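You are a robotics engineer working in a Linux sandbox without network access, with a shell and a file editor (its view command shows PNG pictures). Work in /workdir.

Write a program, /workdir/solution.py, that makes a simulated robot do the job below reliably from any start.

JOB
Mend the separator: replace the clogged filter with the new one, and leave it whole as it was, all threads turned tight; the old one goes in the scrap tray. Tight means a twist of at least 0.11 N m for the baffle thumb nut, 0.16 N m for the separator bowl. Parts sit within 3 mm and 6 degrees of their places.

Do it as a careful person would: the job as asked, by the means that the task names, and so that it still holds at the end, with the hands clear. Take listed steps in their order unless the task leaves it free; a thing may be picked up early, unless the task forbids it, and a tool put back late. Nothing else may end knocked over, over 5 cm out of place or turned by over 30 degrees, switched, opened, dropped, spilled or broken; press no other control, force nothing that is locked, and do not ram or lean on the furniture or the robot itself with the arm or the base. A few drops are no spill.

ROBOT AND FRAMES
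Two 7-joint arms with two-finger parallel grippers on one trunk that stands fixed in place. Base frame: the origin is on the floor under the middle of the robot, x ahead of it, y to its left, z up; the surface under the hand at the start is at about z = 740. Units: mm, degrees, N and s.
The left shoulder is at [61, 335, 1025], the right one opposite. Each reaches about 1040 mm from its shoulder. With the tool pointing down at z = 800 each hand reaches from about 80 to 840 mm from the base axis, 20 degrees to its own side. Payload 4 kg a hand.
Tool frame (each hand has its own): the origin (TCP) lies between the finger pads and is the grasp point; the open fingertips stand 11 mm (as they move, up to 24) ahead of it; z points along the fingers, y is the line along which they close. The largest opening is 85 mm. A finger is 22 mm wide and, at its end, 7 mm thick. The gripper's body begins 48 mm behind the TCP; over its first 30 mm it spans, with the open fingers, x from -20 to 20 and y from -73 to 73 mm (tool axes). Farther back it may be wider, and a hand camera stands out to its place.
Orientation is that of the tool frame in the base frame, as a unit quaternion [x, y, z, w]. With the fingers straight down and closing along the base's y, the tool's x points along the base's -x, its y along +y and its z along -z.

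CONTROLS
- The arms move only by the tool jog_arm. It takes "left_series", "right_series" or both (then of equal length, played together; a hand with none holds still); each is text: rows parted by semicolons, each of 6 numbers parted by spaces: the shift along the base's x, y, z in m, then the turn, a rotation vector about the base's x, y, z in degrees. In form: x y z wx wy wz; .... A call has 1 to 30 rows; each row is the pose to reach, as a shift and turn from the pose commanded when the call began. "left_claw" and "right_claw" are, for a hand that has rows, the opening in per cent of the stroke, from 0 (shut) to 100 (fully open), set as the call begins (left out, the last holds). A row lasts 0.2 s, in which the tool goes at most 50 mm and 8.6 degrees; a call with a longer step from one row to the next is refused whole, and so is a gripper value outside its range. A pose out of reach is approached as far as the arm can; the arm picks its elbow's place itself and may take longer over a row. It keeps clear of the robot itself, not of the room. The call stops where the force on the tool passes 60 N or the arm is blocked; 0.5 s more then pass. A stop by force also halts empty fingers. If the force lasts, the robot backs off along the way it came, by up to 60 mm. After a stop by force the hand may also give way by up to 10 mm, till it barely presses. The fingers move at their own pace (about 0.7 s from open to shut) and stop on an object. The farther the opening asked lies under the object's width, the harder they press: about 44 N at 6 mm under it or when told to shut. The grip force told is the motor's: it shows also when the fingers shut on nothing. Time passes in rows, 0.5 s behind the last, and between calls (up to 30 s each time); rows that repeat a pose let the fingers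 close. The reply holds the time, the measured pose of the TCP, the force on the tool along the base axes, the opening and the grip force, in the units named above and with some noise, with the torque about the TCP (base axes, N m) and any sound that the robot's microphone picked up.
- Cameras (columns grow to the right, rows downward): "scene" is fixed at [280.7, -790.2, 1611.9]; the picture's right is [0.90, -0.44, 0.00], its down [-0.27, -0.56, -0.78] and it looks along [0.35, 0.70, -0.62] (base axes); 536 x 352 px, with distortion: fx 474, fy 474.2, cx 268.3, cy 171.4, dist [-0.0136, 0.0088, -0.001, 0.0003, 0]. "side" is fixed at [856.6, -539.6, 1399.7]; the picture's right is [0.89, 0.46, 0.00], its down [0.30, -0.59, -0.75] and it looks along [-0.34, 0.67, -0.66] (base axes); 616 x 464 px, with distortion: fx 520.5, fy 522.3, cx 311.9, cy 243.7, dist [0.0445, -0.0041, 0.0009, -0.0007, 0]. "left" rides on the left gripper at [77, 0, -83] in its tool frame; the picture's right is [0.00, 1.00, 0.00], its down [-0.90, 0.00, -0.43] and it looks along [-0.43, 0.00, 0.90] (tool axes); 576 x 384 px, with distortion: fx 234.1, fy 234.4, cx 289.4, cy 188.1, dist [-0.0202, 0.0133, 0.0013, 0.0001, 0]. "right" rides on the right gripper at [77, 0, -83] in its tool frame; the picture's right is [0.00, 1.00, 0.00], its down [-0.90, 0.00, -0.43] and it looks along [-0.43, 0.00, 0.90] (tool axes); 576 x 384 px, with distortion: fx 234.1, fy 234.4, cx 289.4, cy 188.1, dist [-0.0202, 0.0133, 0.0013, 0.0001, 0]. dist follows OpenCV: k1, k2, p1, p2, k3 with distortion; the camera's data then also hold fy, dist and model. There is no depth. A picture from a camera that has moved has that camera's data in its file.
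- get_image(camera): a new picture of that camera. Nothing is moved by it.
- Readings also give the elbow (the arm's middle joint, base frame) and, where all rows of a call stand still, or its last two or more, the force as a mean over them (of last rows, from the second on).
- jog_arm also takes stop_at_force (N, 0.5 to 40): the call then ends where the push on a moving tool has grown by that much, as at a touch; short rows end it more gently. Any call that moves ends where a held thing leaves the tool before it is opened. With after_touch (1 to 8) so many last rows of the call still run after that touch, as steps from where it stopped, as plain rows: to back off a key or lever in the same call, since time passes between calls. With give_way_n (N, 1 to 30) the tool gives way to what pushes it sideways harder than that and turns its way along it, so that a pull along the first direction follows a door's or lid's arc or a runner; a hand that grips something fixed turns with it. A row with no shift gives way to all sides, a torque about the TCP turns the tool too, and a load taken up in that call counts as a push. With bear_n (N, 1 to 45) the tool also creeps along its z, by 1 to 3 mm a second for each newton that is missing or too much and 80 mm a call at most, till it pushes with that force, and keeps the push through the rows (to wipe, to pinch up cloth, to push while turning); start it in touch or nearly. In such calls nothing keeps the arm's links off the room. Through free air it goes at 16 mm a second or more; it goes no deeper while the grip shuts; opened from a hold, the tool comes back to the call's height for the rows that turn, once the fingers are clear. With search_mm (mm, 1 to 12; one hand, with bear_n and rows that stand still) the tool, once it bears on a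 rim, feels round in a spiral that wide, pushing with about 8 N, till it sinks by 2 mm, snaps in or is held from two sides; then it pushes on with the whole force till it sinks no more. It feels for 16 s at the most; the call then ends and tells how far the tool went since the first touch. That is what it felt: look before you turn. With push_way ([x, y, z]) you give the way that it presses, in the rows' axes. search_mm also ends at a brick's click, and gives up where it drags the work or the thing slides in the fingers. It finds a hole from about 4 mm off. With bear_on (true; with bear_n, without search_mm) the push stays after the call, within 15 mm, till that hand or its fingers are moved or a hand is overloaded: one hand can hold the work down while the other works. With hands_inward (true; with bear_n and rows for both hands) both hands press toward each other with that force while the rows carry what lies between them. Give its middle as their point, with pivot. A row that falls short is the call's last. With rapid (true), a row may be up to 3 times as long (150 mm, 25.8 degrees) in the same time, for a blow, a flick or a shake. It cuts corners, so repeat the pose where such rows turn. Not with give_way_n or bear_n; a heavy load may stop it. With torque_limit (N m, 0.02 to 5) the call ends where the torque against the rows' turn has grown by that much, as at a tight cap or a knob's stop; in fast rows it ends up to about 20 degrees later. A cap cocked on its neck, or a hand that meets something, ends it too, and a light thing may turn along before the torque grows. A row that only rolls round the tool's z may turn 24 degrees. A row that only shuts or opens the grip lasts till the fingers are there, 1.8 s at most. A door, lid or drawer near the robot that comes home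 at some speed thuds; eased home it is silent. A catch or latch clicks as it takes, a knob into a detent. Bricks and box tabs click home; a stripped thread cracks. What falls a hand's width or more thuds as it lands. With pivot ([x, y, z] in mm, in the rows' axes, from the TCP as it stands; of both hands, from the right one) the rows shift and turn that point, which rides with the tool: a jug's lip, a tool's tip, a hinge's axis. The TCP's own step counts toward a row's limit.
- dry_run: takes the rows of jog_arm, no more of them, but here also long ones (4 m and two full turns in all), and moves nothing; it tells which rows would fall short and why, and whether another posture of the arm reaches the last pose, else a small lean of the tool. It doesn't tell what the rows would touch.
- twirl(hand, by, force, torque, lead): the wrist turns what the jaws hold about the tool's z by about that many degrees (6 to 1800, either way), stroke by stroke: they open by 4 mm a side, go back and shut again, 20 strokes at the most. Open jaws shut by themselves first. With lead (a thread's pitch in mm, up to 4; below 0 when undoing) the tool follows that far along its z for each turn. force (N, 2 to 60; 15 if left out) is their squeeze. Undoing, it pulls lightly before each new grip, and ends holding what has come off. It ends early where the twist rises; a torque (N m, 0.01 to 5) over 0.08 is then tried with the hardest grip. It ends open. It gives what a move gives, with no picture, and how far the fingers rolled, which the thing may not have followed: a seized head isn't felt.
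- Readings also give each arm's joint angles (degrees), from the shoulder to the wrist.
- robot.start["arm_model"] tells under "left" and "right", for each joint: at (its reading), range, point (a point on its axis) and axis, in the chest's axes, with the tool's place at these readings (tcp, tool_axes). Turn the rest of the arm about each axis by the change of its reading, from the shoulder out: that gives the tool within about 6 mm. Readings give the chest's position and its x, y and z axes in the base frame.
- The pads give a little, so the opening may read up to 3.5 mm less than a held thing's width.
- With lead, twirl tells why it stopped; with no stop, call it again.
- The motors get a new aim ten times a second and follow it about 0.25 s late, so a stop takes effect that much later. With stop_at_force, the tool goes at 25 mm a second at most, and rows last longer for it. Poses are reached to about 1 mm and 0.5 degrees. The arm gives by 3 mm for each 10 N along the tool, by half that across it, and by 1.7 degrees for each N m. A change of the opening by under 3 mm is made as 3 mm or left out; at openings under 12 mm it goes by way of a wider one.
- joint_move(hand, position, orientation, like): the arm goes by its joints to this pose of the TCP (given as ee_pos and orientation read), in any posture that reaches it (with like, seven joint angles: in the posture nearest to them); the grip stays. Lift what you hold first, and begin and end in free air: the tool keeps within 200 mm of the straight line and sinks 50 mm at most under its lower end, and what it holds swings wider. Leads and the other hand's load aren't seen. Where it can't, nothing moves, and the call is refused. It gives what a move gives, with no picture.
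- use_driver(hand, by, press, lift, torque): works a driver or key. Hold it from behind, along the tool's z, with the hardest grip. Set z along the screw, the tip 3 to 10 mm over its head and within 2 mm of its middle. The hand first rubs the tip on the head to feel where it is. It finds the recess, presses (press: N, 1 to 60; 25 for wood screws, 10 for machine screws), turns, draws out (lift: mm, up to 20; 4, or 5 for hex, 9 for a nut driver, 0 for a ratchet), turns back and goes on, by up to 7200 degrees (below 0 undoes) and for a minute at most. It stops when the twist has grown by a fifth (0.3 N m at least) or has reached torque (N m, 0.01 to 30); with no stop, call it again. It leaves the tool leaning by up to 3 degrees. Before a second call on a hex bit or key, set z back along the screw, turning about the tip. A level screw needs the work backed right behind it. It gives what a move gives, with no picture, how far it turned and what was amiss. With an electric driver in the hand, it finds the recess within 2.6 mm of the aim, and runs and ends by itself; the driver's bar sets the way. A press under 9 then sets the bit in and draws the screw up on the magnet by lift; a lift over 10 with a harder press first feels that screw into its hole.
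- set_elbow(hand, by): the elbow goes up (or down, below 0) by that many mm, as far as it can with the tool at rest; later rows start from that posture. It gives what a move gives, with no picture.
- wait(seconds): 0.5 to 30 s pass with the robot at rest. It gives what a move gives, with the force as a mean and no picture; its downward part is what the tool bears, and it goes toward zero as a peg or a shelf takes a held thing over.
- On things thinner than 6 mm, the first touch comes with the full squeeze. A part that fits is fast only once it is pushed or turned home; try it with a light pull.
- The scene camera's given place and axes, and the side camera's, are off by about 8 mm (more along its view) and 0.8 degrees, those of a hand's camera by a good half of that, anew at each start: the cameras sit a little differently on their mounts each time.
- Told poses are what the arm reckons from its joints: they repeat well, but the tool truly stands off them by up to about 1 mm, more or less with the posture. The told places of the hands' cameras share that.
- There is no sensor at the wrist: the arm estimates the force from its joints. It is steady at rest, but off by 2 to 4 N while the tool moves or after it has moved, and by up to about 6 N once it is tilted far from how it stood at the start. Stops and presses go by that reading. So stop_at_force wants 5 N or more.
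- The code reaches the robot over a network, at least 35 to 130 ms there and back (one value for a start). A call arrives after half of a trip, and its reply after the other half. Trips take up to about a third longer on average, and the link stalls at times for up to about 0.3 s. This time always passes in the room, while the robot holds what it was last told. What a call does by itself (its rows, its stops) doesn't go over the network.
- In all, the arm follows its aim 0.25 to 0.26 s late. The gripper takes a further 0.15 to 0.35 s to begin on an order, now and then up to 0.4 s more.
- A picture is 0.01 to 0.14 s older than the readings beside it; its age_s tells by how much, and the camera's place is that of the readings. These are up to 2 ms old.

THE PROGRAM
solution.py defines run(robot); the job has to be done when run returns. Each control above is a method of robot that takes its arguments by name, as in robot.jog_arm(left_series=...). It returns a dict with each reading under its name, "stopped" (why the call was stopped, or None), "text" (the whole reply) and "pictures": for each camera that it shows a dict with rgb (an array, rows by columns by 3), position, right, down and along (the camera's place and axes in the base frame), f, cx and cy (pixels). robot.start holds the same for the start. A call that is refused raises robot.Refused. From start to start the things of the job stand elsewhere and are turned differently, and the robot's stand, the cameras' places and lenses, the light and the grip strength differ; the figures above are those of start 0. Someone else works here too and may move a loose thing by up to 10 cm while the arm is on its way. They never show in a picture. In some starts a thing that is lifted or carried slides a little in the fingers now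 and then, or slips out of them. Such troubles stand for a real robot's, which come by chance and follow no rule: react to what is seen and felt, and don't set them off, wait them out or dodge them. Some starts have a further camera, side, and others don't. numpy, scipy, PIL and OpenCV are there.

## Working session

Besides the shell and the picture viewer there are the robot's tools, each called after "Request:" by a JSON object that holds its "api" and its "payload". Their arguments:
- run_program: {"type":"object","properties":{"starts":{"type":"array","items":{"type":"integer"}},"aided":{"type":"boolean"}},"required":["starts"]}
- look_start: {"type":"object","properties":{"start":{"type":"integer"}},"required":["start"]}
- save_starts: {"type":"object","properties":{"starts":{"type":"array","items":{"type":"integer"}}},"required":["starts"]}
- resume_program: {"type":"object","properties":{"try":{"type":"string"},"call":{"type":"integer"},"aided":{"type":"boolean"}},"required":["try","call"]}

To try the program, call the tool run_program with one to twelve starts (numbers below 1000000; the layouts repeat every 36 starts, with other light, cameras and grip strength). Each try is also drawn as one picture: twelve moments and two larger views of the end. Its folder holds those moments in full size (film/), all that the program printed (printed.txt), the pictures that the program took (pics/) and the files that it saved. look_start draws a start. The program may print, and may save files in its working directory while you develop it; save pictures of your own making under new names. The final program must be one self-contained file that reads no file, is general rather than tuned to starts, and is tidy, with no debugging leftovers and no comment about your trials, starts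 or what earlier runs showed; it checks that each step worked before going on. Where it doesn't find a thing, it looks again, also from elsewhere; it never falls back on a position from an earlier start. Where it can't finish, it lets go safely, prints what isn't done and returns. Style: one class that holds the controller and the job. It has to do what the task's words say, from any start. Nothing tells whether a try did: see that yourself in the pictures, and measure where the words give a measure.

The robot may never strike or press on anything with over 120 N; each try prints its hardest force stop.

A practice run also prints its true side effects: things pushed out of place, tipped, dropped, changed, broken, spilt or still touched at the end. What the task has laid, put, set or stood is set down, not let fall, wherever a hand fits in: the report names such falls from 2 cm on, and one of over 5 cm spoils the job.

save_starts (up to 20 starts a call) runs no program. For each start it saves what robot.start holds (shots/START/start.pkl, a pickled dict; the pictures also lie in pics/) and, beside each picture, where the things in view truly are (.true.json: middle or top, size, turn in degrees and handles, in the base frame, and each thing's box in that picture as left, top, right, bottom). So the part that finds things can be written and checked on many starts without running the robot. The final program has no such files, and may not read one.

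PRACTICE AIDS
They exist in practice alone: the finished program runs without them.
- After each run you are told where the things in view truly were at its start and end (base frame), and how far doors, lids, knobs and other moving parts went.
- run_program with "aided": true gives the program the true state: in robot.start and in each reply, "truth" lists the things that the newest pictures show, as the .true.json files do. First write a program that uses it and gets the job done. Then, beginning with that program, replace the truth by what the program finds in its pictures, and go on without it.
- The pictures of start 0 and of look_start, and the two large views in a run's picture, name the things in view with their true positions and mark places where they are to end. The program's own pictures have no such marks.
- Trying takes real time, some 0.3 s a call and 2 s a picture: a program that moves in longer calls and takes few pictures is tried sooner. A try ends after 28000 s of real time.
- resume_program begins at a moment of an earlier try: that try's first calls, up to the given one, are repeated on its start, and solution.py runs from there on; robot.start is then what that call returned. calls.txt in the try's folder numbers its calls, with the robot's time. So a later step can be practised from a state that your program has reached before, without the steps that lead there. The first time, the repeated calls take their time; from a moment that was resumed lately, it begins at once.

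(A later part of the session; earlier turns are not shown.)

```bash
cd /workdir; sed -n 1,480p main.py
```

```text
"""Replaces the clogged filter of an air separator and screws the separator together again.

Units are mm, degrees, N and N m, in the base frame.
A stance of the hand is (x, y, z, heading, tilt): the heading is the direction of the hand's camera
side, and the tilt raises that side. A pose of a thing is (x, y, z, heading, lean): its middle, and
how far its axis leans from upright toward the heading.
"""
from types import SimpleNamespace as Record

import cv2
import numpy as np
from scipy.optimize import least_squares
from scipy.spatial.transform import Rotation

# Heights of the work place and of the separator's head in its block.
MAT = 748.0
TRAY_FLOOR, TRAY_RIM = MAT + 4, MAT + 22
BLOCK_TOP, PORT_AXIS, HEAD_TOP, BOSS_TOP, STUD_TOP = MAT + 16, MAT + 26, MAT + 36, MAT + 46, MAT + 84

# The arm: from the TCP back to the wrist, the longest stretch to the wrist, the last joint's range.
WRIST, STRETCH, ROLL_LIMIT = 309.5, 733.0, 166.0
CAMERA = np.array([77.0, 0.0, -83.0])
FULL_GAP = 85.0

UP = np.array([0.0, 0.0, 1.0, 0.0, 0.0])
RED, BLUE = 0, 2


def cylinder(radius, low, high):
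    angle = np.linspace(0, 2 * np.pi, 32, endpoint=False)
    rim = radius * np.c_[np.cos(angle), np.sin(angle)]
    return np.vstack([np.c_[rim, np.full(32, z)] for z in (low, high)])


def box(x, y, z, pitch=np.inf):
    """Points that fill a box at the given pitch; without one, its corners."""
    axes = [np.linspace(a, b, max(2, int(np.ceil(abs(b - a) / pitch)) + 1)) for a, b in (x, y, z)]
    return np.stack(np.meshgrid(*axes), -1).reshape(-1, 3)


# An outline is (points of a convex solid, colour channel, +1 if the solid is the brighter side).
BLOCK_FACE = (box((-40.1, 40.1), (-40.1, 40.1), (0, 0)), RED, 1)
HEAD_FACE = (box((-22, 22), (-22, 22), (0, 0)), BLUE, 1)
PORTS = [(cylinder(5, 30 * side, 43 * side)[:, ::-1] + [0, 0, PORT_AXIS - HEAD_TOP], BLUE, -1) for side in (1, -1)]
NIPPLE = (cylinder(4.5, 26.9, 35.1), BLUE, -1)

# seat: height of the foot when in place; rest: when only laid on; grip: of the pads' hold over the foot.
PARTS = {
    'bowl': Record(radius=21.5, width=40, height=70.5, grip=21, seat=HEAD_TOP, rest=HEAD_TOP + 4.3,
                   pitch=1.5, turns=3.4, twist=0.34,
                   outlines=[(cylinder(21.5, -35.2, -22.2), BLUE, -1), NIPPLE, (cylinder(16.2, -26, 26.8), RED, 1)]),
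    'nut': Record(radius=13, width=26, height=12, grip=9.5, seat=STUD_TOP - 12, rest=STUD_TOP - 4.5,
                  pitch=1.25, turns=6.1, twist=0.26, outlines=[(cylinder(13, -6, 6), BLUE, -1)]),
    'old filter': Record(radius=11, width=22, height=26, grip=15, seat=BOSS_TOP, rest=BOSS_TOP,
                         outlines=[(cylinder(11, -13, 13), BLUE, -1)]),
    'new filter': Record(radius=11, width=22, height=26, grip=15, seat=BOSS_TOP, rest=BOSS_TOP,
                         outlines=[(cylinder(11, -13, 13), RED, 1)]),
}


class Trouble(Exception):
    """A step can't be finished."""


class Lost(Exception):
    """The part is no longer between the fingers."""


def nearest_turn(angle, reference):
    return reference + (angle - reference + 180) % 360 - 180


def direction(heading):
    return np.array([np.cos(np.radians(heading)), np.sin(np.radians(heading)), 0, 0, 0])


def tool_axes(stance):
    return Rotation.from_euler('ZYX', [stance[3], -stance[4], 180], degrees=True)


def on_tool(points, stance):
    return tool_axes(stance).apply(points) + stance[:3]


def on_thing(points, pose):
    return Rotation.from_euler('ZY', pose[3:], degrees=True).apply(points) + pose[:3]


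def fingertip(gap):
    """How far the fingertips stand ahead of the TCP."""
    return np.sqrt(57.5 ** 2 - (gap / 2 - 5.5) ** 2) - 33


def finger_solids(gap, pitch=np.inf):
    tip, half = fingertip(gap), gap / 2
    finger = [box((-11, 11), (half, half + 8), (tip, tip - 38), pitch),
              box((-11, 11), (half + 8, half + 14), (tip - 20, tip - 38), pitch),
              box((-20, 20), (half, half + 30), (tip - 38, -60), pitch)]
    return finger + [solid * [1, -1, 1] for solid in finger] + [box((-20, 20), (-half, half), (-48, -60), pitch)]


def hand_points(gap):
    body = [box((-56, 45), (-45, 45), (-82, -130), 25), box((68, 104), (-15, 15), (-77, -115), 15)]
    return np.vstack(finger_solids(gap, 13) + body)


def project(view, points):
    axes = view.axes @ Rotation.from_rotvec(view.mount[3:], degrees=True).as_matrix()
    local = (points - view.position - view.axes @ view.mount[:3]) @ axes
    x, y = np.clip(local[:, :2] / np.maximum(local[:, 2:], 1), -3, 3).T
    k1, k2, p1, p2, k3 = view.dist
    r = x * x + y * y
    gain = 1 + r * (k1 + r * (k2 + r * k3))
    bent = np.c_[x * gain + 2 * p1 * x * y + p2 * (r + 2 * x * x), y * gain + 2 * p2 * x * y + p1 * (r + 2 * y * y)]
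    return bent * view.focal + view.centre


def on_level(view, pixel, height):
    """Where the ray through a pixel meets a level plane."""
    bent = ((np.asarray(pixel, float) - view.centre) / view.focal).reshape(1, 1, 2)
    axes = view.axes @ Rotation.from_rotvec(view.mount[3:], degrees=True).as_matrix()
    ray = axes @ np.r_[cv2.undistortPoints(bent, np.eye(3), view.dist)[0, 0], 1]
    origin = view.position + view.axes @ view.mount[:3]
    return origin + ray * (height - origin[2]) / min(ray[2], -1e-3)


def sample(image, pixels):
    """The image's values at an array (rows, columns, 2) of pixels; zero outside of it."""
    return cv2.remap(image.astype(np.float32, copy=False), pixels.astype(np.float32), None, cv2.INTER_LINEAR)


def paint(mask, pixels, grow=0):
    hull = np.round(cv2.convexHull(pixels.astype(np.float32)) * 8).astype(np.int32)
    cv2.fillConvexPoly(mask, hull, 1, shift=3)
    if grow:
        cv2.polylines(mask, [hull], True, 1, 2 * grow, shift=3)
    return mask


def contour(pixels):
    """Even steps round the hull of some pixels: the two hull corners of each, its place and normal."""
    first = cv2.convexHull(pixels.astype(np.float32), returnPoints=False)[:, 0]
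    second = np.roll(first, -1)
    side = pixels[second] - pixels[first]
    length = np.linalg.norm(side, axis=1) + 1e-9
    end = np.cumsum(length)
    way = (np.arange(int(np.clip(end[-1] / 1.5, 12, 200))) + 0.5)
    way *= end[-1] / len(way)
    k = np.searchsorted(end, way)
    along = side[k] / length[k, None]
    return first[k], second[k], pixels[second[k]] - along * (end[k] - way)[:, None], along[:, ::-1] * [1, -1]


def contrast(view, points, channel, sign):
    """How well an outline divides the picture, from -1 to 1."""
    _, _, place, normal = contour(project(view, points))
    inner, outer = sample(view.light[channel], np.stack([place - 1.5 * normal, place + 1.5 * normal]))
    return np.clip(sign * 2.5 * (inner - outer) / (inner + outer + 0.004), -1, 1).mean()


def edges(view, pixels, channel, sign, reach):
    """Edge points within reach of an outline, each with its hull corners, and the count looked for."""
    first, second, place, normal = contour(pixels)
    offset = np.arange(-reach - 3, reach + 3.1, 0.5)
    profile = sample(view.light[channel], place[:, None] + offset[:, None] * normal[:, None])
    slope = sign * (profile[:, :-4] - profile[:, 4:])
    step = slope / (profile[:, :-4] + profile[:, 4:] + 0.004)
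    offset, row, window = offset[2:-2], np.arange(len(place)), np.arange(-4, 5)
    peak = 4 + np.argmax((slope * np.abs(step) * np.exp(-(offset / reach) ** 2))[:, 4:-4], axis=1)
    for _ in range(3):
        peak = np.clip(peak + np.sign(slope[row, peak + 1] - slope[row, peak - 1]).astype(int), 4, len(offset) - 5)
    weight = np.maximum(slope[row[:, None], peak[:, None] + window] - 0.35 * slope[row, peak, None], 0) + 1e-9
    found = place + normal * (offset[peak] + 0.5 * (weight @ window) / weight.sum(1))[:, None]
    visible = sample(view.clear, place[None])[0] > 0.9
    good = visible & (step[row, peak] > 0.1)
    return first[good], second[good], found[good], visible.sum()


def distances(pixels, first, second, found, _):
    side, way = pixels[second] - pixels[first], found - pixels[first]
    return (way[:, 0] * side[:, 1] - way[:, 1] * side[:, 0]) / (np.linalg.norm(side, axis=1) + 1e-9)


def fit(outlines, spread, reaches):
    """Finds the changes that lay outlines(changes) on the pictures' edges, and the share that then lies on one."""
    changes = np.zeros(len(spread))
    for reach in reaches:
        marks = [edges(*outline, reach) for outline in outlines(changes)]

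        def misfit(values):
            return np.concatenate([distances(outline[1], *mark) for outline, mark in zip(outlines(values), marks)]
                                  + [values / spread])
        result = least_squares(misfit, changes, loss='soft_l1' if reach > 3 else 'cauchy', f_scale=reach / 4,
                               ftol=1e-4, max_nfev=20)
        changes = result.x
    return changes, (np.abs(result.fun[:-len(spread)]) < 1).sum() / max(sum(mark[3] for mark in marks), 30)


def fit_pose(view, outlines, pose, freedoms, spread, reaches=(6, 3, 2)):
    """Moves a pose along the given freedoms till its outlines match the view."""
    freedoms = np.array(freedoms, float)
    changes, support = fit(lambda values: [(view, project(view, on_thing(points, pose + values @ freedoms)), *colour)
                                           for points, *colour in outlines], np.array(spread, float), reaches)
    return pose + changes @ freedoms, support


class SeparatorJob:
    """Drives one arm through the job; the other arm stands aside."""

    def __init__(self, robot):
        self.robot = robot
        self.now = robot.start
        self.mount = np.zeros(6)
        self.hand = self.block = self.head = self.tray = None
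        self.held = self.hold = None
        self.poses = {}
        self.gap = FULL_GAP
        self.away, self.mat_edge = 0.0, np.inf

    # ---- the arm

    def read(self, name):
        return np.array(self.now[f'{self.hand}_{name}'], float)

    def use(self, hand):
        model = self.robot.start['arm_model'][hand]
        self.hand = hand
        self.shoulder = np.array(model['point'][1]) + self.robot.start['chest position']
        self.winding = np.sign(model['axis'][6][2])
        self.resync()

    def bearing(self, point):
        return np.degrees(np.arctan2(point[1] - self.shoulder[1], point[0] - self.shoulder[0]))

    def measured(self):
        position, side = self.read('ee_pos'), Rotation.from_quat(self.read('orientation')).apply([1, 0, 0])
        wound = self.bearing(position) + self.winding * self.read('joint angles')[6]
        heading = nearest_turn(np.degrees(np.arctan2(side[1], side[0])), wound)
        return np.r_[position, heading, np.degrees(np.arcsin(side[2]))]

    def resync(self):
        """Counts further rows from where the tool is, not from where it was sent."""
        self.aim, self.aim_axes = self.measured(), Rotation.from_quat(self.read('orientation'))

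    def rest(self):
        self.now = self.robot.wait(seconds=0.5)

    def stretch(self, stance):
        return np.linalg.norm(on_tool([0, 0, -WRIST], stance) - self.shoulder)

    def roll_room(self, way):
        """How far the heading may still turn up (+1) or down (-1)."""
        return ROLL_LIMIT - way * self.winding * self.read('joint angles')[6]

    def follow(self, path, **options):
        """Sends the stances as rows; false if the arm stopped or fell short."""
        for first in range(0, len(path), 24):
            rows, last = [], np.zeros(3)
            for stance in path[first:first + 24]:
                turn = (tool_axes(stance) * self.aim_axes.inv()).as_rotvec(degrees=True)
                if turn @ last < -1000:
                    turn *= 1 - 360 / np.linalg.norm(turn)
                last = turn
                rows.append(' '.join(f'{value:.5f}' for value in np.r_[(stance[:3] - self.aim[:3]) / 1000, turn]))
            self.now = self.robot.jog_arm(**{f'{self.hand}_series': '; '.join(rows)}, **options)
            self.aim, self.aim_axes = np.array(stance), tool_axes(stance)
            if self.now['stopped'] or 'out of reach' in self.now['text']:
                self.resync()
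                return False
        return True

    @staticmethod
    def line(start, end, step, spin=7.0):
        way = end - start
        count = int(np.ceil(max(np.linalg.norm(way[:3]) / step, np.linalg.norm(way[3:]) / spin, 1)))
        return list(np.linspace(start, end, count + 1)[1:])

    def move(self, stance, step=20.0, **options):
        done = self.follow(self.line(self.aim, stance, step), **options)
        self.check_hold()
        return done

    def settle(self, stance):
        """Moves to a stance and corrects till the reading agrees with it."""
        self.move(stance)
        for _ in range(4):
            self.rest()
            self.resync()
            if np.linalg.norm((stance - self.aim)[:2]) < 0.25 and abs(stance[2] - self.aim[2]) < 1:
                break
            self.move(stance)

    def roll(self, centre, by, rise=0.0, spin=22.0, **options):
        """Turns the upright tool about the vertical through a point; false if it was stopped."""
        start = np.r_[centre[:2], self.aim[2:4], 0]
        return self.follow([start] + self.line(start, start + [0, 0, rise, by, 0], 10, spin), **options)

    def lower(self, depth, step=1.5):
        """Goes down till the tool touches something; false if it doesn't within that depth."""
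        return not self.move(self.aim - depth * UP, step, stop_at_force=6)

    def set_gap(self, gap):
        self.gap = min(gap, FULL_GAP)
        self.now = self.robot.jog_arm(**{f'{self.hand}_series': '0 0 0 0 0 0',
                                         f'{self.hand}_claw': 100 * self.gap / FULL_GAP})

    def grips(self, name):
        return abs(self.read('finger_gap') - PARTS[name].width) < 4.5 and self.read('finger_force') > 5

    def squeeze(self, name):
        self.set_gap(PARTS[name].width - 10)
        if not self.grips(name):
            self.rest()
        return self.grips(name)

    def take(self, name, pose):
        """Counts the gripped part, which is at that pose, as riding with the hand."""
        self.held = name
        self.set_hold(pose)
        del self.poses[name]

    def release(self):
        name, self.held = self.held, None
        self.poses[name] = self.carried(self.measured())
        self.set_gap(PARTS[name].width + 12)

    def check_hold(self):
        if self.held and not self.grips(self.held):
            self.poses[self.held] = self.upright(self.held, self.carried(self.measured()), MAT)
            self.held = None
            raise Lost()

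    def set_hold(self, pose):
        stance = self.measured()
        lean = pose[4] * np.sign(np.cos(np.radians(pose[3] - stance[3])))
        self.hold = Record(offset=tool_axes(stance).inv().apply(pose[:3] - stance[:3]), tilt=lean + stance[4])

    def carried(self, stance):
        """The held part's pose when the hand has that stance."""
        return np.r_[on_tool(self.hold.offset, stance), stance[3], self.hold.tilt - stance[4]]

    def carrying(self, point, foot, heading, tilt):
        """The stance that brings the held part over a point, with its lowest edge at that height."""
        stance = np.r_[0, 0, 0, heading, tilt]
        pose = self.carried(stance)
        return stance + np.r_[point[:2] - pose[:2], foot - self.body(self.held, pose)[:, 2].min(), 0, 0]

    def foot(self):
        """The height of the held part's lowest edge."""
        return self.body(self.held, self.carried(self.measured()))[:, 2].min()

    # ---- the things on the table

    @staticmethod
    def upright(name, point, foot):
        return np.r_[point[:2], foot + PARTS[name].height / 2, 0, 0]

    @staticmethod
    def body(name, pose):
        part = PARTS[name]
        return on_thing(cylinder(part.radius, -part.height / 2, part.height / 2), pose)

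    def on_stud(self, pose):
        return np.linalg.norm(pose[:2] - self.block[:2]) < 6 and pose[2] > HEAD_TOP

    def obstacles(self, without):
        """Rounded boxes that stand on the mat: x, y, heading, half length, half width, rounding, top."""
        at = np.r_[self.block[:2], self.block[3]]
        boxes = [[*at, 40, 40, 0, BLOCK_TOP], [*at, 43, 8, 0, PORT_AXIS + 8], [*at, 22, 22, 0, HEAD_TOP],
                 [*at, 0, 0, 16, BOSS_TOP], [*at, 0, 0, 4, STUD_TOP]]
        for level in range(1, 7):
            middle = self.block + direction(self.away) * (self.mat_edge + 80 + 28 * level)
            boxes.append([*middle[:2], self.away, 100, 260, 0, MAT + 45 * level])
        if self.tray is not None:
            for side, half in ((0, (1, 45)), (90, (1, 60)), (180, (1, 45)), (270, (1, 60))):
                middle = self.tray + direction(self.tray[3] + side) * (103 - half[1])
                boxes.append([*middle[:2], self.tray[3] + side, *half, 3, TRAY_RIM])
        for name, pose in self.poses.items():
            if name != without:
                part = PARTS[name]
                shape = (0, 0, part.radius) if abs(pose[4]) < 20 else (part.height / 2, part.radius, 0)
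                boxes.append([*pose[:2], pose[3], *shape, self.body(name, pose)[:, 2].max()])
        return np.array(boxes)

    def gaps(self, points, without=None):
        """For each point and obstacle, how far it is beside and above it."""
        x, y, heading, length, width, rounding, top = self.obstacles(without).T
        dx, dy = points[:, :1] - x, points[:, 1:2] - y
        cos, sin = np.cos(np.radians(heading)), np.sin(np.radians(heading))
        beside = np.hypot(np.maximum(np.abs(dx * cos + dy * sin) - length, 0),
                          np.maximum(np.abs(dy * cos - dx * sin) - width, 0)) - rounding
        return np.maximum(beside, 0), points[:, 2:] - top

    def clearance(self, points, without=None):
        beside, above = self.gaps(points, without)
        return np.hypot(beside, np.maximum(above, 0)).min()

    def moving_points(self, stance):
        points = on_tool(hand_points(float(self.read('finger_gap'))), stance)
        return np.vstack([points, self.body(self.held, self.carried(stance))]) if self.held else points

    def travel(self, stance, margin=10.0):
        """Goes up, across and down to a stance, or as near above it as is clear of everything."""
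        step = 20.0 if self.held else 35.0
        path = np.array([self.aim] + self.line(self.aim, stance, 20))
        for point in path:
            points = self.moving_points(point)
            beside, above = self.gaps(points)
            lowest = min(above[beside < 14].min(initial=np.inf), points[:, 2].min() - MAT - 8)
            point[2] += max(margin - lowest, 0)
        heights = np.pad(path[:, 2], 1, 'edge')
        heights = np.maximum(np.maximum(heights[:-2], heights[2:]), path[:, 2])
        end = path[-1].copy()
        path[:, 2] = np.minimum(np.maximum.accumulate(heights), np.maximum.accumulate(heights[::-1])[::-1])
        if path[0, 2] > self.aim[2] + 1:
            self.move(path[0], step)
        corners = [self.aim, *path[1:], end]
        rows = [row for a, b in zip(corners, corners[1:]) for row in self.line(a, b, step + 5, 7.1)]
        if not self.follow(rows):
            self.check_hold()
            if self.now['stopped'] or np.linalg.norm((self.aim - end)[:2]) > 5:
                raise Trouble('the arm could not get to where it had to')
        self.check_hold()

    def best_stance(self, stances, gap, without=None, penalty=lambda stance: abs(stance[4])):
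        """Of some stances, the one that is in reach, clear of other things and least awkward; else None."""
        hand, best, least = hand_points(gap), None, np.inf
        for stance in stances:
            turn = abs(stance[3] - self.bearing(stance))
            stretch = self.stretch(stance + 40 * UP)
            if self.stretch(stance) > STRETCH or turn > 140:
                continue
            cost = penalty(stance) + 0.02 * turn + 0.02 * abs(stance[3] - self.aim[3]) + max(stretch - 715, 0)
            if cost < least:
                points = on_tool(hand, stance)
                clearance = self.clearance(points, without)
                cost += 60 / max(clearance, 0.1) if clearance < 15 else 4
                if clearance > 1.5 and points[:, 2].min() > MAT - 1 and cost < least:
                    best, least = stance, cost
        return best

    def headings(self, point):
        """Headings that the wrist allows over a point; they include those square to the block."""
        return self.away + 15 * (np.round((self.bearing(point) - self.away) / 15) + np.arange(-9, 10))

    # ---- seeing

    @staticmethod
    def view_of(picture, mount):
        rgb = np.asarray(picture['rgb'], np.float32)
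        light = cv2.GaussianBlur((rgb / 255) ** 2.2, (0, 0), 0.6)
        rgb = cv2.GaussianBlur(rgb, (0, 0), 0.8)
        red, green, blue = cv2.split(rgb)
        clear = np.zeros(red.shape, np.float32)
        clear[4:-4, 4:-4] = 1
        axes = Rotation.from_matrix(np.array([picture[name] for name in ('right', 'down', 'along')]).T).as_matrix()
        return Record(light=cv2.split(light), rgb=rgb, blueness=(blue - red) / (blue + red + 10),
                      redness=red / (green + 5), clear=clear, position=np.array(picture['position'], float),
                      axes=axes, mount=mount, focal=np.array([picture['f'], picture.get('fy', picture['f'])]),
                      centre=np.array([picture['cx'], picture['cy']]),
                      dist=np.array(picture.get('dist', np.zeros(5)), float))

    def look(self):
        """A picture from the hand at rest, in which the fingers count as hiding what is behind them."""
        self.rest()
        self.check_hold()
        view = self.view_of(self.robot.get_image(camera=self.hand)['pictures'][self.hand], self.mount)
        if not self.held:
            fingers = np.zeros(view.clear.shape, np.uint8)
            for solid in finger_solids(float(self.read('finger_gap'))):
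                paint(fingers, project(view, on_tool(solid, self.measured())), 3)
            view.clear[fingers > 0] = 0
        return view

    def fixed_views(self):
        cameras = [name for name in self.robot.start['pictures'] if name not in ('left', 'right')]
        return [self.view_of(self.robot.get_image(camera=name)['pictures'][name], np.zeros(6)) for name in cameras]

    def overlooking(self, point, height):
        """The stance from which the camera, at that height over the mat, looks down on a point."""
```

```bash
cd /workdir; sed -n 480,983p main.py
```

```text
        """The stance from which the camera, at that height over the mat, looks down on a point."""
        for tilt in (20, 28, 36, 44):
            stance = np.r_[0, 0, 0, self.away, tilt]
            eye = np.r_[point[:2], MAT + height] - direction(self.away)[:3] * height * (tilt - 10) / 60
            stance[:3] = eye - on_tool(CAMERA, stance)
            if self.stretch(stance) < STRETCH - 15:
                break
        return stance

    @staticmethod
    def map_of(view, image, height):
        """An image laid out on a level plane in cells of 4 mm, and the cells' places."""
        cells = np.stack(np.meshgrid(np.arange(300, 1000, 4.0), np.arange(-700, 700, 4.0), [height]), -1)[:, :, 0]
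        pixels = project(view, cells.reshape(-1, 3)).reshape(*cells.shape[:2], 2)
        return sample(image * view.clear, pixels), cells

    def spot_block(self, views):
        """The place of a wooden square with the blue mat all round it, or None."""
        radius = 4 * np.hypot(*np.mgrid[-22:23, -22:23])
        inner, outer = [((radius > a) & (radius < b)).astype(np.float32) for a, b in ((30, 40), (60, 84))]
        best, most = None, 0.3
        for view in views:
            wood, cells = self.map_of(view, (view.blueness < -0.12) & (view.redness < 1.7), BLOCK_TOP)
            mat, _ = self.map_of(view, view.blueness > 0.15, BLOCK_TOP)
            score = cv2.filter2D(wood, -1, inner / inner.sum()) * cv2.filter2D(mat, -1, outer / outer.sum())
            if score.max() > most:
                best, most = cells.reshape(-1, 3)[score.argmax()], score.max()
        return best

    def spot_tray(self, view):
        """Notes where the red tray is; false if the view doesn't show most of it."""
        red, cells = self.map_of(view, view.redness > 2.1, TRAY_RIM - 4)
        closed = cv2.morphologyEx((red > 0.5).astype(np.uint8), cv2.MORPH_CLOSE, np.ones((5, 5)))
        count, labels, stats, _ = cv2.connectedComponentsWithStats(closed)
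        if count < 2:
            return False
        places = cells[labels == 1 + stats[1:, cv2.CC_STAT_AREA].argmax()][:, :2]
        middle, size, angle = cv2.minAreaRect(places.astype(np.float32))
        if not (100 < max(size) < 145 and 70 < min(size) < 112):
            return False
        self.tray = np.r_[middle, TRAY_RIM, angle + 90 * (size[1] > size[0]), 0]
        return True

    def calibrate(self, views):
        """Fits the block and the camera's mount to the views; the bowl's nipple shows where the head is."""
        def outlines(values):
            self.mount[:] = mount + values[:6]
            block = self.block + [*values[6:8], 0, values[8], 0]
            bowl = self.upright('bowl', block[:2] + values[9:], HEAD_TOP)
            return [(view, project(view, on_thing(points, pose)), *colour) for view in views
                    for (points, *colour), pose in ((BLOCK_FACE, block), (NIPPLE, bowl))]
        mount = self.mount.copy()
        values, support = fit(outlines, np.array([4, 4, 8, 0.4, 0.4, 0.4, 20, 20, 10, 0.5, 0.5]), (12, 6, 3, 2, 2))
        self.mount[:] = mount + values[:6]
        self.block = self.block + [*values[6:8], 0, values[8], 0]
        self.head = np.r_[self.block[:2] + values[9:], HEAD_TOP, self.block[3], 0]
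        self.poses['bowl'] = self.upright('bowl', self.head, HEAD_TOP)
        return support

    def head_rise(self, view, most):
        """How far the head is lifted out of its block."""
        rises = np.arange(0, most + 1.0)
        scores = [sum(contrast(view, on_thing(points, self.head + rise * UP), *colour)
                      for points, *colour in (HEAD_FACE, *PORTS)) for rise in rises]
        return rises[np.argmax(scores)]

    def refind_head(self, view):
        pose, support = fit_pose(view, [HEAD_FACE], self.head, np.eye(5)[[0, 1, 3]], (0.5, 0.5, 1), (3, 2))
        if support > 0.3 and np.linalg.norm((pose - self.block)[:2]) < 1.5:
            self.head = pose

    def known_things(self, view, without):
        """The pixels that the block, the tray and the other parts take up."""
        mask = np.zeros(view.clear.shape, np.uint8)
        solids = [on_thing(box((-41, 41), (-41, 41), (-16, 0)), self.block),
                  on_thing(box((-44, 44), (-8, 8), (2, 18)), self.block),
                  on_thing(box((-23, 23), (-23, 23), (0, 30)), self.block),
                  on_thing(cylinder(4, 0, STUD_TOP - BLOCK_TOP), self.block)]
        solids += [self.body(name, pose) for name, pose in self.poses.items() if name != without and self.on_stud(pose)]
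        for solid in solids:
            paint(mask, project(view, solid), 1)
        return mask > 0

    @staticmethod
    def coloured_as(name, view, pixels):
        """Whether the colours within an outline are the part's."""
        inside = (paint(np.zeros(view.clear.shape, np.uint8), pixels) > 0) & (view.clear > 0)
        mat = view.blueness > 0.15
        if inside.sum() < 20 or mat.sum() < 100:
            return False
        blueness = np.median(view.blueness[inside])
        bright = np.percentile(view.rgb[..., RED][inside], 80) / np.median(view.rgb[..., 1][mat])
        return {'old filter': blueness < -0.15 and np.median(view.redness[inside]) > 1.2,
                'new filter': abs(blueness) < 0.17 and bright > 0.8,
                'nut': abs(blueness) < 0.17 and bright < 0.8,
                'bowl': blueness > -0.15}[name]

    def confirm(self, name, view, pose):
        """Refines a pose of a resting part; gives it with the share of its outline that is seen."""
        freedoms = [0, 1] if pose[4] == 0 else [0, 1, 3]
        pose, support = fit_pose(view, PARTS[name].outlines, pose, np.eye(5)[freedoms], [10] * len(freedoms))
        return pose, support * self.coloured_as(name, view, project(view, self.body(name, pose)))

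    def spot_part(self, name, view):
        """The part's pose on the mat, standing or lying, if the view shows it; else None."""
        part, mat = PARTS[name], (view.blueness > 0.15).astype(np.float32)
        level = cv2.blur(view.blueness * mat, (91, 91)) / np.maximum(cv2.blur(mat, (91, 91)), 1e-3)
        if name == 'old filter':
            mask = (view.blueness < 0) & (view.redness > 1.15) & (view.redness < 2.1)
        else:
            mask = (view.blueness < np.maximum(0.62 * level, 0.1)) & (view.blueness > -0.17)
        unknown = (view.clear == 0) | self.known_things(view, name)
        mask = cv2.morphologyEx((mask & ~unknown).astype(np.uint8), cv2.MORPH_OPEN, np.ones((3, 3)))
        evidence = np.where(unknown, 0, mask - 0.5).astype(np.float32)
        count, labels, stats, middles = cv2.connectedComponentsWithStats(mask)
        best, most = None, 0.45
        for k in range(1, count):
            point = on_level(view, middles[k], MAT + part.radius)
            standing = self.upright(name, point, MAT)
            area = cv2.contourArea(cv2.convexHull(project(view, self.body(name, standing)).astype(np.float32)))
            if not 0.3 * area < stats[k, cv2.CC_STAT_AREA] < 3 * area or np.linalg.norm((point - self.block[:3])) > 480:
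                continue
            turns = range(0, 360 if name == 'bowl' else 180, 15)
            lying = [self.matched(name, view, evidence, np.r_[point, turn, 90]) for turn in turns]
            lying.sort(key=lambda match: -match[0])
            for share, pose in [self.matched(name, view, evidence, standing)] + lying[:4 if name == 'bowl' else 2]:
                pose, support = self.confirm(name, view, pose) if share > 0.08 * area else (pose, 0)
                support += 0.05 * (pose[4] == 0)
                if support > most:
                    best, most = pose, support
        return best

    def matched(self, name, view, evidence, pose):
        """Shifts a pose to where its silhouette covers most evidence; gives that amount and the pose."""
        pixels = project(view, self.body(name, pose))
        corner = np.floor(pixels.min(0)).astype(int)
        size = np.minimum(np.ceil(pixels.max(0)).astype(int) - corner + 1, 300)
        slack = int(size.max() * 0.6)
        shape = paint(np.zeros(size[::-1], np.uint8), pixels - corner).astype(np.float32)
        patch = sample(evidence, np.stack(np.meshgrid(*[np.arange(-slack, n + slack) for n in size]), -1) + corner)
        _, amount, _, shift = cv2.minMaxLoc(cv2.matchTemplate(patch, shape, cv2.TM_CCORR))
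        middle = project(view, pose[None, :3])[0] + shift - slack
        return amount, np.r_[on_level(view, middle, pose[2]), pose[3:]]

    def note_loose_things(self, view):
        """Updates the places of the tray and of the parts on the mat; gives the parts that were seen."""
        self.spot_tray(view)
        seen = []
        for name in PARTS:
            pose = self.poses.get(name)
            if name != self.held and (pose is None or not self.on_stud(pose)):
                pose = self.spot_part(name, view)
                if pose is not None:
                    self.poses[name] = pose
                    seen.append(name)
        return seen

    def seen_on_stud(self, name, view):
        """The height of the part's foot if it sits on the head, else None."""
        part = PARTS[name]
        poses = [self.upright(name, self.head, foot) for foot in np.arange(part.seat - 1, part.rest + 3)]
        pose = max(poses, key=lambda pose: sum(contrast(view, on_thing(points, pose), *colour)
                                               for points, *colour in part.outlines))
        pose, support = fit_pose(view, part.outlines, pose, np.eye(5)[:3], (0.3, 0.3, 5), (3, 2))
        if support > 0.35 and self.coloured_as(name, view, project(view, self.body(name, pose))):
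            return pose[2] - part.height / 2
        return None

    def refit_hold(self, view):
        """Finds the held part in the picture, for it may have slid between the pads."""
        part, stance = PARTS[self.held], self.measured()
        pose = self.carried(stance)
        freedoms = np.array([direction(stance[3]), UP, [0, 0, 0, 0, 1]])

        def score(candidate):
            return sum(contrast(view, on_thing(points, candidate), *colour) for points, *colour in part.outlines)
        fitted, support = fit_pose(view, part.outlines, pose, freedoms, (1, 1, 2))
        self.set_hold(fitted)

    def locate(self, name):
        """Looks for a part: where it was last, on the separator, and then over the whole mat."""
        last = self.poses.get(name, self.block)
        along = direction(self.away + 90)
        points = [(last, 250), (self.block - 90 * direction(self.away), 290), (self.block + 90 * direction(self.away), 290)]
        points += [(self.block + along * shift, 300) for shift in (-200, 200)]
        self.set_gap(FULL_GAP)
        for point, height in points:
            stance = self.overlooking(point, height)
            if self.stretch(stance) < STRETCH:
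                self.travel(stance)
                view = self.look()
                if name in self.note_loose_things(view):
                    return
                foot = self.seen_on_stud(name, view)
                if foot is not None:
                    self.poses[name] = self.upright(name, self.head, foot)
                    return
        raise Trouble(f'the {name} was not found')

    # ---- getting ready

    def stand(self, stance):
        """Brings the arm to a stance with its elbow up and its wrist unwound."""
        like = [self.winding * self.bearing(stance), 25, 0, 80, 0, 70, self.winding * (stance[3] - self.bearing(stance))]
        self.now = self.robot.joint_move(hand=self.hand, position=list(stance[:3]),
                                         orientation=list(tool_axes(stance).as_quat()), like=like)
        self.resync()

    def survey(self):
        """Finds the separator, chooses the hand, and learns how its camera sits."""
        point = self.spot_block([self.view_of(picture, np.zeros(6)) for picture in self.robot.start['pictures'].values()])
        working = 'left' if point is not None and point[1] > 25 else 'right'
        self.use('right' if working == 'left' else 'left')
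        self.stand(np.r_[340, 0.85 * self.shoulder[1], 1120, 0, 0])
        self.use(working)
        self.stand(np.r_[self.aim[:2], 1080, 0, 0])
        for guess in ([] if point is None else [point]) + [(650, -150), (650, 50)]:
            self.move(self.overlooking(np.array(guess), 320), 35)
            overview = self.look()
            point = self.spot_block([overview])
            if point is not None:
                break
        else:
            raise Trouble('the separator was not found')

        shifts = np.mgrid[-9:10:3, -9:10:3, 0:90:6].reshape(3, -1).T
        self.block = max((np.r_[point + [dx, dy, 0], turn, 0] for dx, dy, turn in shifts),
                         key=lambda pose: contrast(overview, on_thing(BLOCK_FACE[0], pose), RED, 1))
        views = [overview]
        self.calibrate(views)
        for side in (70, -70):
            self.move(np.r_[self.block[0] - 50, self.block[1] + side, MAT + 145, self.bearing(point), 5], 35)
            views.append(self.look())
        self.calibrate(views)
        self.move(self.above_head(MAT + 126, self.bearing(point) + 135), 35)
        self.move(self.above_head(MAT + 90, self.aim[3]))
        views.append(self.look())
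        for _ in range(3):
            self.roll(self.aim, -min(90, self.roll_room(-1)))
            views.append(self.look())
        if self.calibrate(views) < 0.35:
            raise Trouble('the separator was not seen clearly')

        ports = max((self.head + [0, 0, 0, turn, 0] for turn in (0, 90)),
                    key=lambda pose: sum(contrast(view, on_thing(points, pose), *colour)
                                         for view in views for points, *colour in PORTS))
        self.block[3] = self.head[3] = ports[3]
        self.away = ports[3] % 180 - 90
        mat, cells = self.map_of(overview, overview.blueness > 0.15, MAT)
        self.mat_edge = np.percentile((cells[mat > 0.5] - self.block[:3]) @ direction(self.away)[:3], 99.7)
        for name in ('nut', 'old filter'):
            self.poses[name] = self.upright(name, self.head, PARTS[name].seat)
        for view in views[:3]:
            self.note_loose_things(view)

    # ---- handling parts

    def above_head(self, height, heading):
        return np.r_[self.head[:2], height, heading, 0]

    def grip_height(self, name, foot):
        part = PARTS[name]
        return foot + part.grip + fingertip(part.width) - 8

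    def gripping(self, name, pose, heading, tilt):
        """The stance that has the pads on a resting part and the fingertips just off the mat."""
        part = PARTS[name]
        stance = np.r_[0, 0, 0, heading, tilt]
        tip = fingertip(part.width)
        hold = on_thing([0, 0, part.grip - part.height / 2 if pose[4] == 0 else 0], pose)
        stance[:3] = hold - on_tool([0, 0, tip - 8], stance)
        return stance + UP * max(MAT + 1.5 - on_tool([[11, 0, tip], [-11, 0, tip]], stance)[:, 2].min(), 0)

    def plan_grip(self, name):
        part, pose = PARTS[name], self.poses[name]
        if pose[4] == 0:
            stances = [self.gripping(name, pose, heading, tilt) for tilt in (0, 6, -6, 12, -12, 18, -18, 24, 30, 36)
                       for heading in self.headings(pose)]
            return self.best_stance(stances, part.width + 12, name)
        stances = [self.gripping(name, pose, nearest_turn(pose[3] + turn, self.bearing(pose)), tilt)
                   for turn in (0, 180) for tilt in range(-30, 56, 5)]
        return self.best_stance(stances, part.width + 12, name)

    def pick_from_mat(self, name):
        """Takes a part that stands or lies on the mat; false if it isn't there any more."""
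        part = PARTS[name]
        stance = self.plan_grip(name)
        if stance is None:
            raise Trouble(f'the {name} can not be gripped where it is')
        self.set_gap(part.width + 12)
        self.travel(stance + 35 * UP)
        expected = self.poses[name]
        if name not in self.note_loose_things(self.look()):
            return False
        pose = self.poses[name]
        if np.linalg.norm((pose - expected)[:2]) > 6 or pose[4] != expected[4]:
            return self.pick_from_mat(name)
        heading = stance[3] if pose[4] == 0 else stance[3] + (pose[3] - stance[3] + 90) % 180 - 90
        stance = self.gripping(name, pose, heading, stance[4])
        self.settle(np.r_[stance[:2], self.aim[2], stance[3:]])
        if not self.move(stance, 5, stop_at_force=8):
            return False
        self.settle(stance)
        pose, support = self.confirm(name, self.look(), pose)
        if support < 0.3 or np.linalg.norm((pose - self.poses[name])[:2]) > 4:
            return False
        if not self.squeeze(name):
            return False
        self.take(name, pose)
        self.hold.offset[1] = 0
        self.refit_hold(self.look())
        return True

    def reach_round(self, name, foot):
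        """Brings the open fingers round a part on the separator."""
        stance = self.above_head(self.grip_height(name, foot), self.aim[3])
        if abs(self.gap - PARTS[name].width - 12) > 1:
            self.set_gap(PARTS[name].width + 12)
        if np.linalg.norm((stance - self.aim)[:2]) > 2 or abs(self.aim[4]) > 2:
            stance[3] = np.clip(stance[3], self.bearing(stance) - 135, self.bearing(stance) + 135)
            self.travel(stance, 5)
        self.settle(np.r_[stance[:2], self.aim[2], stance[3:]])
        if not self.move(stance, 5, stop_at_force=10) and self.aim[2] > stance[2] + 3:
            raise Trouble(f'the fingers did not get round the {name}')
        self.settle(stance)

    def wind_back(self, name, way, foot, most=280.0):
        """Opens, and turns the empty hand so that it has room for a stroke that way."""
        self.set_gap(PARTS[name].width + 10)
        limit = 140 + way * (self.aim[3] - self.bearing(self.aim))
        back = max(min(self.roll_room(-way), limit, most), 0)
        self.roll(self.head, -way * back, self.grip_height(name, foot) - self.aim[2])

    def unscrew(self, name, degrees, foot):
        """Turns a threaded part loose, stroke by stroke, and ends holding it; gives its foot's height."""
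        part = PARTS[name]
        while degrees > 1:
            self.wind_back(name, 1, foot)
            if not self.squeeze(name):
                raise Trouble(f'the {name} is not on the separator')
            by = min(self.roll_room(1), 280, degrees)
            self.roll(self.head, by, part.pitch * by / 360 - 0.2, 20)
            foot = min(foot + part.pitch * by / 360, part.rest)
            degrees -= by
        return foot

    def take_off(self, name):
        """Frees a part from the separator and lifts it clear, while the head stays in its block."""
        part, threaded = PARTS[name], name in ('bowl', 'nut')
        foot = self.poses[name][2] - part.height / 2
        degrees = 360 * ((part.rest - foot) / part.pitch + 1.2) if threaded else 0
        self.reach_round(name, foot)
        for _ in range(4):
            if threaded:
                foot = self.unscrew(name, degrees, foot)
            elif not self.squeeze(name):
                raise Trouble(f'the {name} is not on the separator')
            self.take(name, self.upright(name, self.measured(), foot + 0.5 * threaded))
            self.move(self.aim + 9 * UP, 3)
            if self.head_rise(self.look(), 10) < 4:
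                self.move(self.aim + (STUD_TOP + 6 - self.foot()) * UP, 10)
                return
            self.lower(11)
            self.release()
            degrees = 540
        raise Trouble(f'the {name} does not come off')

    def free_spot(self, name):
        """A place on the mat, near the separator, where a part can stand and be gripped again."""
        best, least = None, np.inf
        for distance in range(95, 200, 15):
            for turn in range(0, 360, 15):
                point = self.block + distance * direction(self.away + turn)
                inside = self.mat_edge - 40 - abs(distance * np.cos(np.radians(turn)))
                room = self.gaps(np.r_[point[:2], MAT][None])[0].min() - PARTS[name].radius
                stretch = self.stretch(np.r_[point[:2], MAT + 80, 0, 0])
                cost = distance + 4 * max(55 - room, 0) + 4 * max(stretch - 690, 0) + 0.2 * stretch + 4 * max(-inside, 0)
                if cost < least:
                    best, least = point, cost
        return best

    def set_down(self, points, floor):
        """Stands the held part at one of the points, as upright as the arm allows, and lets go."""
        name = self.held
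        self.refit_hold(self.look())
        tilts = [self.hold.tilt + lean for lean in (0, 6, -6, 12, -12, 18, -18, 24, -24, 32, -32, 40, -40)]
        stances = [self.carrying(point, floor, heading, tilt) for point in points for tilt in tilts
                   for heading in self.headings(point)]
        stance = self.best_stance(stances, PARTS[name].width + 12, None, lambda stance: abs(stance[4] - self.hold.tilt))
        if stance is None:
            raise Trouble(f'there is no way to set the {name} down')
        self.travel(stance)
        return stance

    def land(self, floor):
        self.move(self.aim - (self.foot() - floor - 4) * UP, 4, stop_at_force=7)
        self.lower(self.foot() - floor + 5)
        name = self.held
        self.release()
        self.poses[name] = self.upright(name, self.poses[name], floor)
        self.move(self.aim + 12 * UP)

    def park(self, name):
        self.take_off(name)
        self.set_down([self.free_spot(name)], MAT)
        self.land(MAT)

    def scrap(self, name):
        self.take_off(name)
        self.set_down([self.tray], TRAY_FLOOR)
        self.look()
        self.land(TRAY_FLOOR)
        self.travel(self.overlooking(self.tray, 220))
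        self.look()

    def fetch(self, name):
        for _ in range(6):
            if name not in self.poses:
                self.locate(name)
            if self.pick_from_mat(name):
                return
            self.locate(name)
        raise Trouble(f'the {name} could not be picked up')

    def lay_on(self, name):
        """Brings the held part onto the stud or the thread, till it rests there, and lets go."""
        part = PARTS[name]
        stances = [self.carrying(self.head, STUD_TOP + 4, heading, self.hold.tilt) for heading in self.headings(self.head)]
        stance = self.best_stance(stances, part.width + 12)
        if stance is None:
            raise Trouble(f'there is no way to bring the {name} to the separator')
        self.travel(stance, 5)
        view = self.look()
        self.refind_head(view)
        self.refit_hold(view)
        rim = STUD_TOP if name != 'bowl' else BOSS_TOP
        misses = [np.zeros(5)] + [1.3 * direction(turn) for turn in range(0, 360, 60)]
        misses += [2.4 * direction(turn) for turn in range(30, 390, 30)]
        self.settle(self.carrying(self.head, STUD_TOP + 3, stance[3], self.hold.tilt))
        self.move(self.carrying(self.head, rim + 3, stance[3], self.hold.tilt), 4, stop_at_force=7)
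        for miss in misses:
            self.move(self.aim + (rim + 2.5 - self.foot()) * UP)
            self.settle(self.carrying(self.head + miss, rim + 2.5, stance[3], self.hold.tilt))
            self.lower(self.foot() - part.rest + 4)
            if self.foot() < part.rest + 2:
                self.release()
                self.poses[name] = self.upright(name, self.head, part.rest)
                return
        raise Trouble(f'the {name} does not go on')

    def twist(self):
        self.now = self.robot.jog_arm(**{f'{self.hand}_series': '; '.join(['0 0 0 0 0 0'] * 5)})
        return self.read('torque')[2]

    def snug(self, name):
        """Turns on in small steps till the twist is well over what counts as tight; false if it doesn't build."""
        part = PARTS[name]
        self.wind_back(name, -1, part.seat, max(90 - self.roll_room(-1), 0))
        idle = self.twist()
        self.squeeze(name)
        for _ in range(15):
            self.roll(self.head, -4)
            if self.twist() - idle > part.twist and self.twist() - idle > part.twist - 0.05:
                return True
        return False

    def tighten(self, name):
        part = PARTS[name]
        self.reach_round(name, part.rest)
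        turned = 0
        while turned < 360 * (part.turns + 3):
            self.wind_back(name, -1, max(part.rest - part.pitch * turned / 360, part.seat))
            if not self.squeeze(name):
                raise Trouble(f'the {name} is not on the separator')
            by, heading = min(self.roll_room(-1), 280), self.aim[3]
            spin = 20 if turned + by < 360 * (part.turns - 1.2) else 9
            free = self.roll(self.head, -by, -part.pitch * by / 360 - 0.4, spin, torque_limit=0.15)
            turned += heading - self.aim[3]
            if not free and self.snug(name):
                self.set_gap(part.width + 30)
                self.poses[name] = self.upright(name, self.head, part.seat)
                self.move(self.above_head(MAT + 120, self.aim[3]))
                self.seen_on_stud(name, self.look())
                return
        raise Trouble(f'the {name} does not get tight')

    def run(self):
        self.survey()
        self.park('bowl')
        self.park('nut')
        self.scrap('old filter')
        for name in ('new filter', 'nut', 'bowl'):
            self.fetch(name)
            self.lay_on(name)
            if name != 'new filter':
                self.tighten(name)
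            else:
                self.move(self.aim + 45 * UP)
                self.seen_on_stud(name, self.look())
        self.travel(self.overlooking(self.block, 320))


def run(robot):
    SeparatorJob(robot).run()
```

Request:
{"api": "run_program", "payload": {"starts": [0,1,3], "aided": true}}

```text
start 0: the program ran to its end; ended at 164 s after 93 calls; force stops 0; side effects: trap nut is still touched; trap bowl is still touched; picture: runs/015_start0/film.png
truly, at the start (base frame, mm): new filter middle [693.0, -164.0, 761.0], turned 58.0 degrees; baffle thumb nut middle [665.0, -50.0, 826.0], turned -90.0 degrees; separator bowl middle [665.0, -50.0, 820.0], turned -90.0 degrees; clogged filter middle [665.0, -50.0, 807.0], turned -90.0 degrees; trap scrap top [665.0, 180.0, 752.0], turned -90.0 degrees; scrap tray middle [665.0, 180.0, 759.0], turned -90.0 degrees; separator head middle [665.0, -50.0, 790.0], turned -90.0 degrees; separator project board middle [655.0, -50.0, 752.0], turned -90.0 degrees
truly, at the end (base frame, mm): new filter middle [695.0, -144.0, 761.0], turned 58.0 degrees; baffle thumb nut middle [667.0, -23.0, 827.0], turned -90.0 degrees; separator bowl middle [654.0, -51.0, 846.0], turned 1.0 degrees; clogged filter middle [667.0, -25.0, 808.0], turned -90.0 degrees; trap scrap top [666.0, 200.0, 752.0], turned -90.0 degrees; separator head middle [667.0, -26.0, 792.0], turned -90.0 degrees; separator project board middle [657.0, -29.0, 752.0], turned -90.0 degrees; separator leaflet middle [933.0, -10.0, 873.0], turned -86.0 degrees; scrap tray middle [666.0, 200.0, 759.0], turned -90.0 degrees
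~~~~~~~~^^^^^^^
  File "solution.py", line 1021, in g
    r=f(self,*a,**k)
  File "solution.py", line 883, in park
    self.take_off(name)
    ~~~~~~~~~~~~~^^^^^^
  File "solution.py", line 1021, in g
    r=f(self,*a,**k)
  File "solution.py", line 831, in take_off
    self.reach_round(name, foot)
    ~~~~~~~~~~~~~~~~^^^^^^^^^^^^
  File "solution.py", line 803, in reach_round
    raise Trouble(f'the fingers did not get round the {name}')
<run_path>.Trouble: the fingers did not get round the nut

cpu 2

start 1: the program ran to its end; ended at 152 s after 86 calls; force stops 0; side effects: trap nut is still touched; trap bowl is still touched; picture: runs/015_start1/film.png
truly, at the start (base frame, mm): new filter middle [645.0, -240.0, 761.0], turned -147.0 degrees; baffle thumb nut middle [665.0, -150.0, 826.0], turned -90.0 degrees; separator bowl middle [665.0, -150.0, 820.0], turned -90.0 degrees; clogged filter middle [665.0, -150.0, 807.0], turned -90.0 degrees; trap scrap top [665.0, 80.0, 752.0], turned -90.0 degrees; scrap tray middle [665.0, 80.0, 759.0], turned -90.0 degrees; separator head middle [665.0, -150.0, 790.0], turned -90.0 degrees; separator project board middle [655.0, -150.0, 752.0], turned -90.0 degrees
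truly, at the end (base frame, mm): new filter middle [662.0, -260.0, 761.0], turned -147.0 degrees; baffle thumb nut middle [688.0, -175.0, 828.0], turned -91.0 degrees; separator bowl middle [666.0, -149.0, 846.0], turned -6.0 degrees; clogged filter middle [687.0, -174.0, 810.0], turned -90.0 degrees; trap scrap top [682.0, 60.0, 752.0], turned -90.0 degrees; separator head middle [685.0, -173.0, 793.0], turned -90.0 degrees; separator project board middle [673.0, -170.0, 752.0], turned -90.0 degrees; scrap tray middle [682.0, 60.0, 759.0], turned -90.0 degrees; separator leaflet middle [948.0, -168.0, 873.0], turned -90.0 degrees
~~~~~~~~^^^^^^^
  File "solution.py", line 1021, in g
    r=f(self,*a,**k)
  File "solution.py", line 883, in park
    self.take_off(name)
    ~~~~~~~~~~~~~^^^^^^
  File "solution.py", line 1021, in g
    r=f(self,*a,**k)
  File "solution.py", line 831, in take_off
    self.reach_round(name, foot)
    ~~~~~~~~~~~~~~~~^^^^^^^^^^^^
  File "solution.py", line 803, in reach_round
    raise Trouble(f'the fingers did not get round the {name}')
<run_path>.Trouble: the fingers did not get round the nut

cpu 2

start 3: the program ran to its end; ended at 164 s after 95 calls; force stops 0; side effects: trap nut is still touched; trap bowl is still touched; picture: runs/015_start3/film.png
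truly, at the start (base frame, mm): new filter middle [748.0, -313.0, 761.0], turned 71.0 degrees; baffle thumb nut middle [715.0, -150.0, 826.0], turned -90.0 degrees; separator bowl middle [715.0, -150.0, 820.0], turned -90.0 degrees; clogged filter middle [715.0, -150.0, 807.0], turned -90.0 degrees; trap scrap top [715.0, 80.0, 752.0], turned -90.0 degrees; scrap tray middle [715.0, 80.0, 759.0], turned -90.0 degrees
truly, at the end (base frame, mm): new filter middle [755.0, -289.0, 761.0], turned 71.0 degrees; baffle thumb nut middle [723.0, -119.0, 827.0], turned -90.0 degrees; separator bowl middle [717.0, -150.0, 843.0], turned -6.0 degrees; clogged filter middle [723.0, -121.0, 808.0], turned -90.0 degrees; trap scrap top [721.0, 104.0, 752.0], turned -90.0 degrees; separator head middle [723.0, -122.0, 792.0], turned -90.0 degrees; separator project board middle [712.0, -125.0, 752.0], turned -90.0 degrees; separator leaflet middle [982.0, -136.0, 873.0], turned -90.0 degrees; scrap tray middle [721.0, 104.0, 759.0], turned -90.0 degrees
~~~~~~~~^^^^^^^
  File "solution.py", line 1021, in g
    r=f(self,*a,**k)
  File "solution.py", line 883, in park
    self.take_off(name)
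    ~~~~~~~~~~~~~^^^^^^
  File "solution.py", line 1021, in g
    r=f(self,*a,**k)
  File "solution.py", line 831, in take_off
    self.reach_round(name, foot)
    ~~~~~~~~~~~~~~~~^^^^^^^^^^^^
  File "solution.py", line 803, in reach_round
    raise Trouble(f'the fingers did not get round the {name}')
<run_path>.Trouble: the fingers did not get round the nut

cpu 2
```

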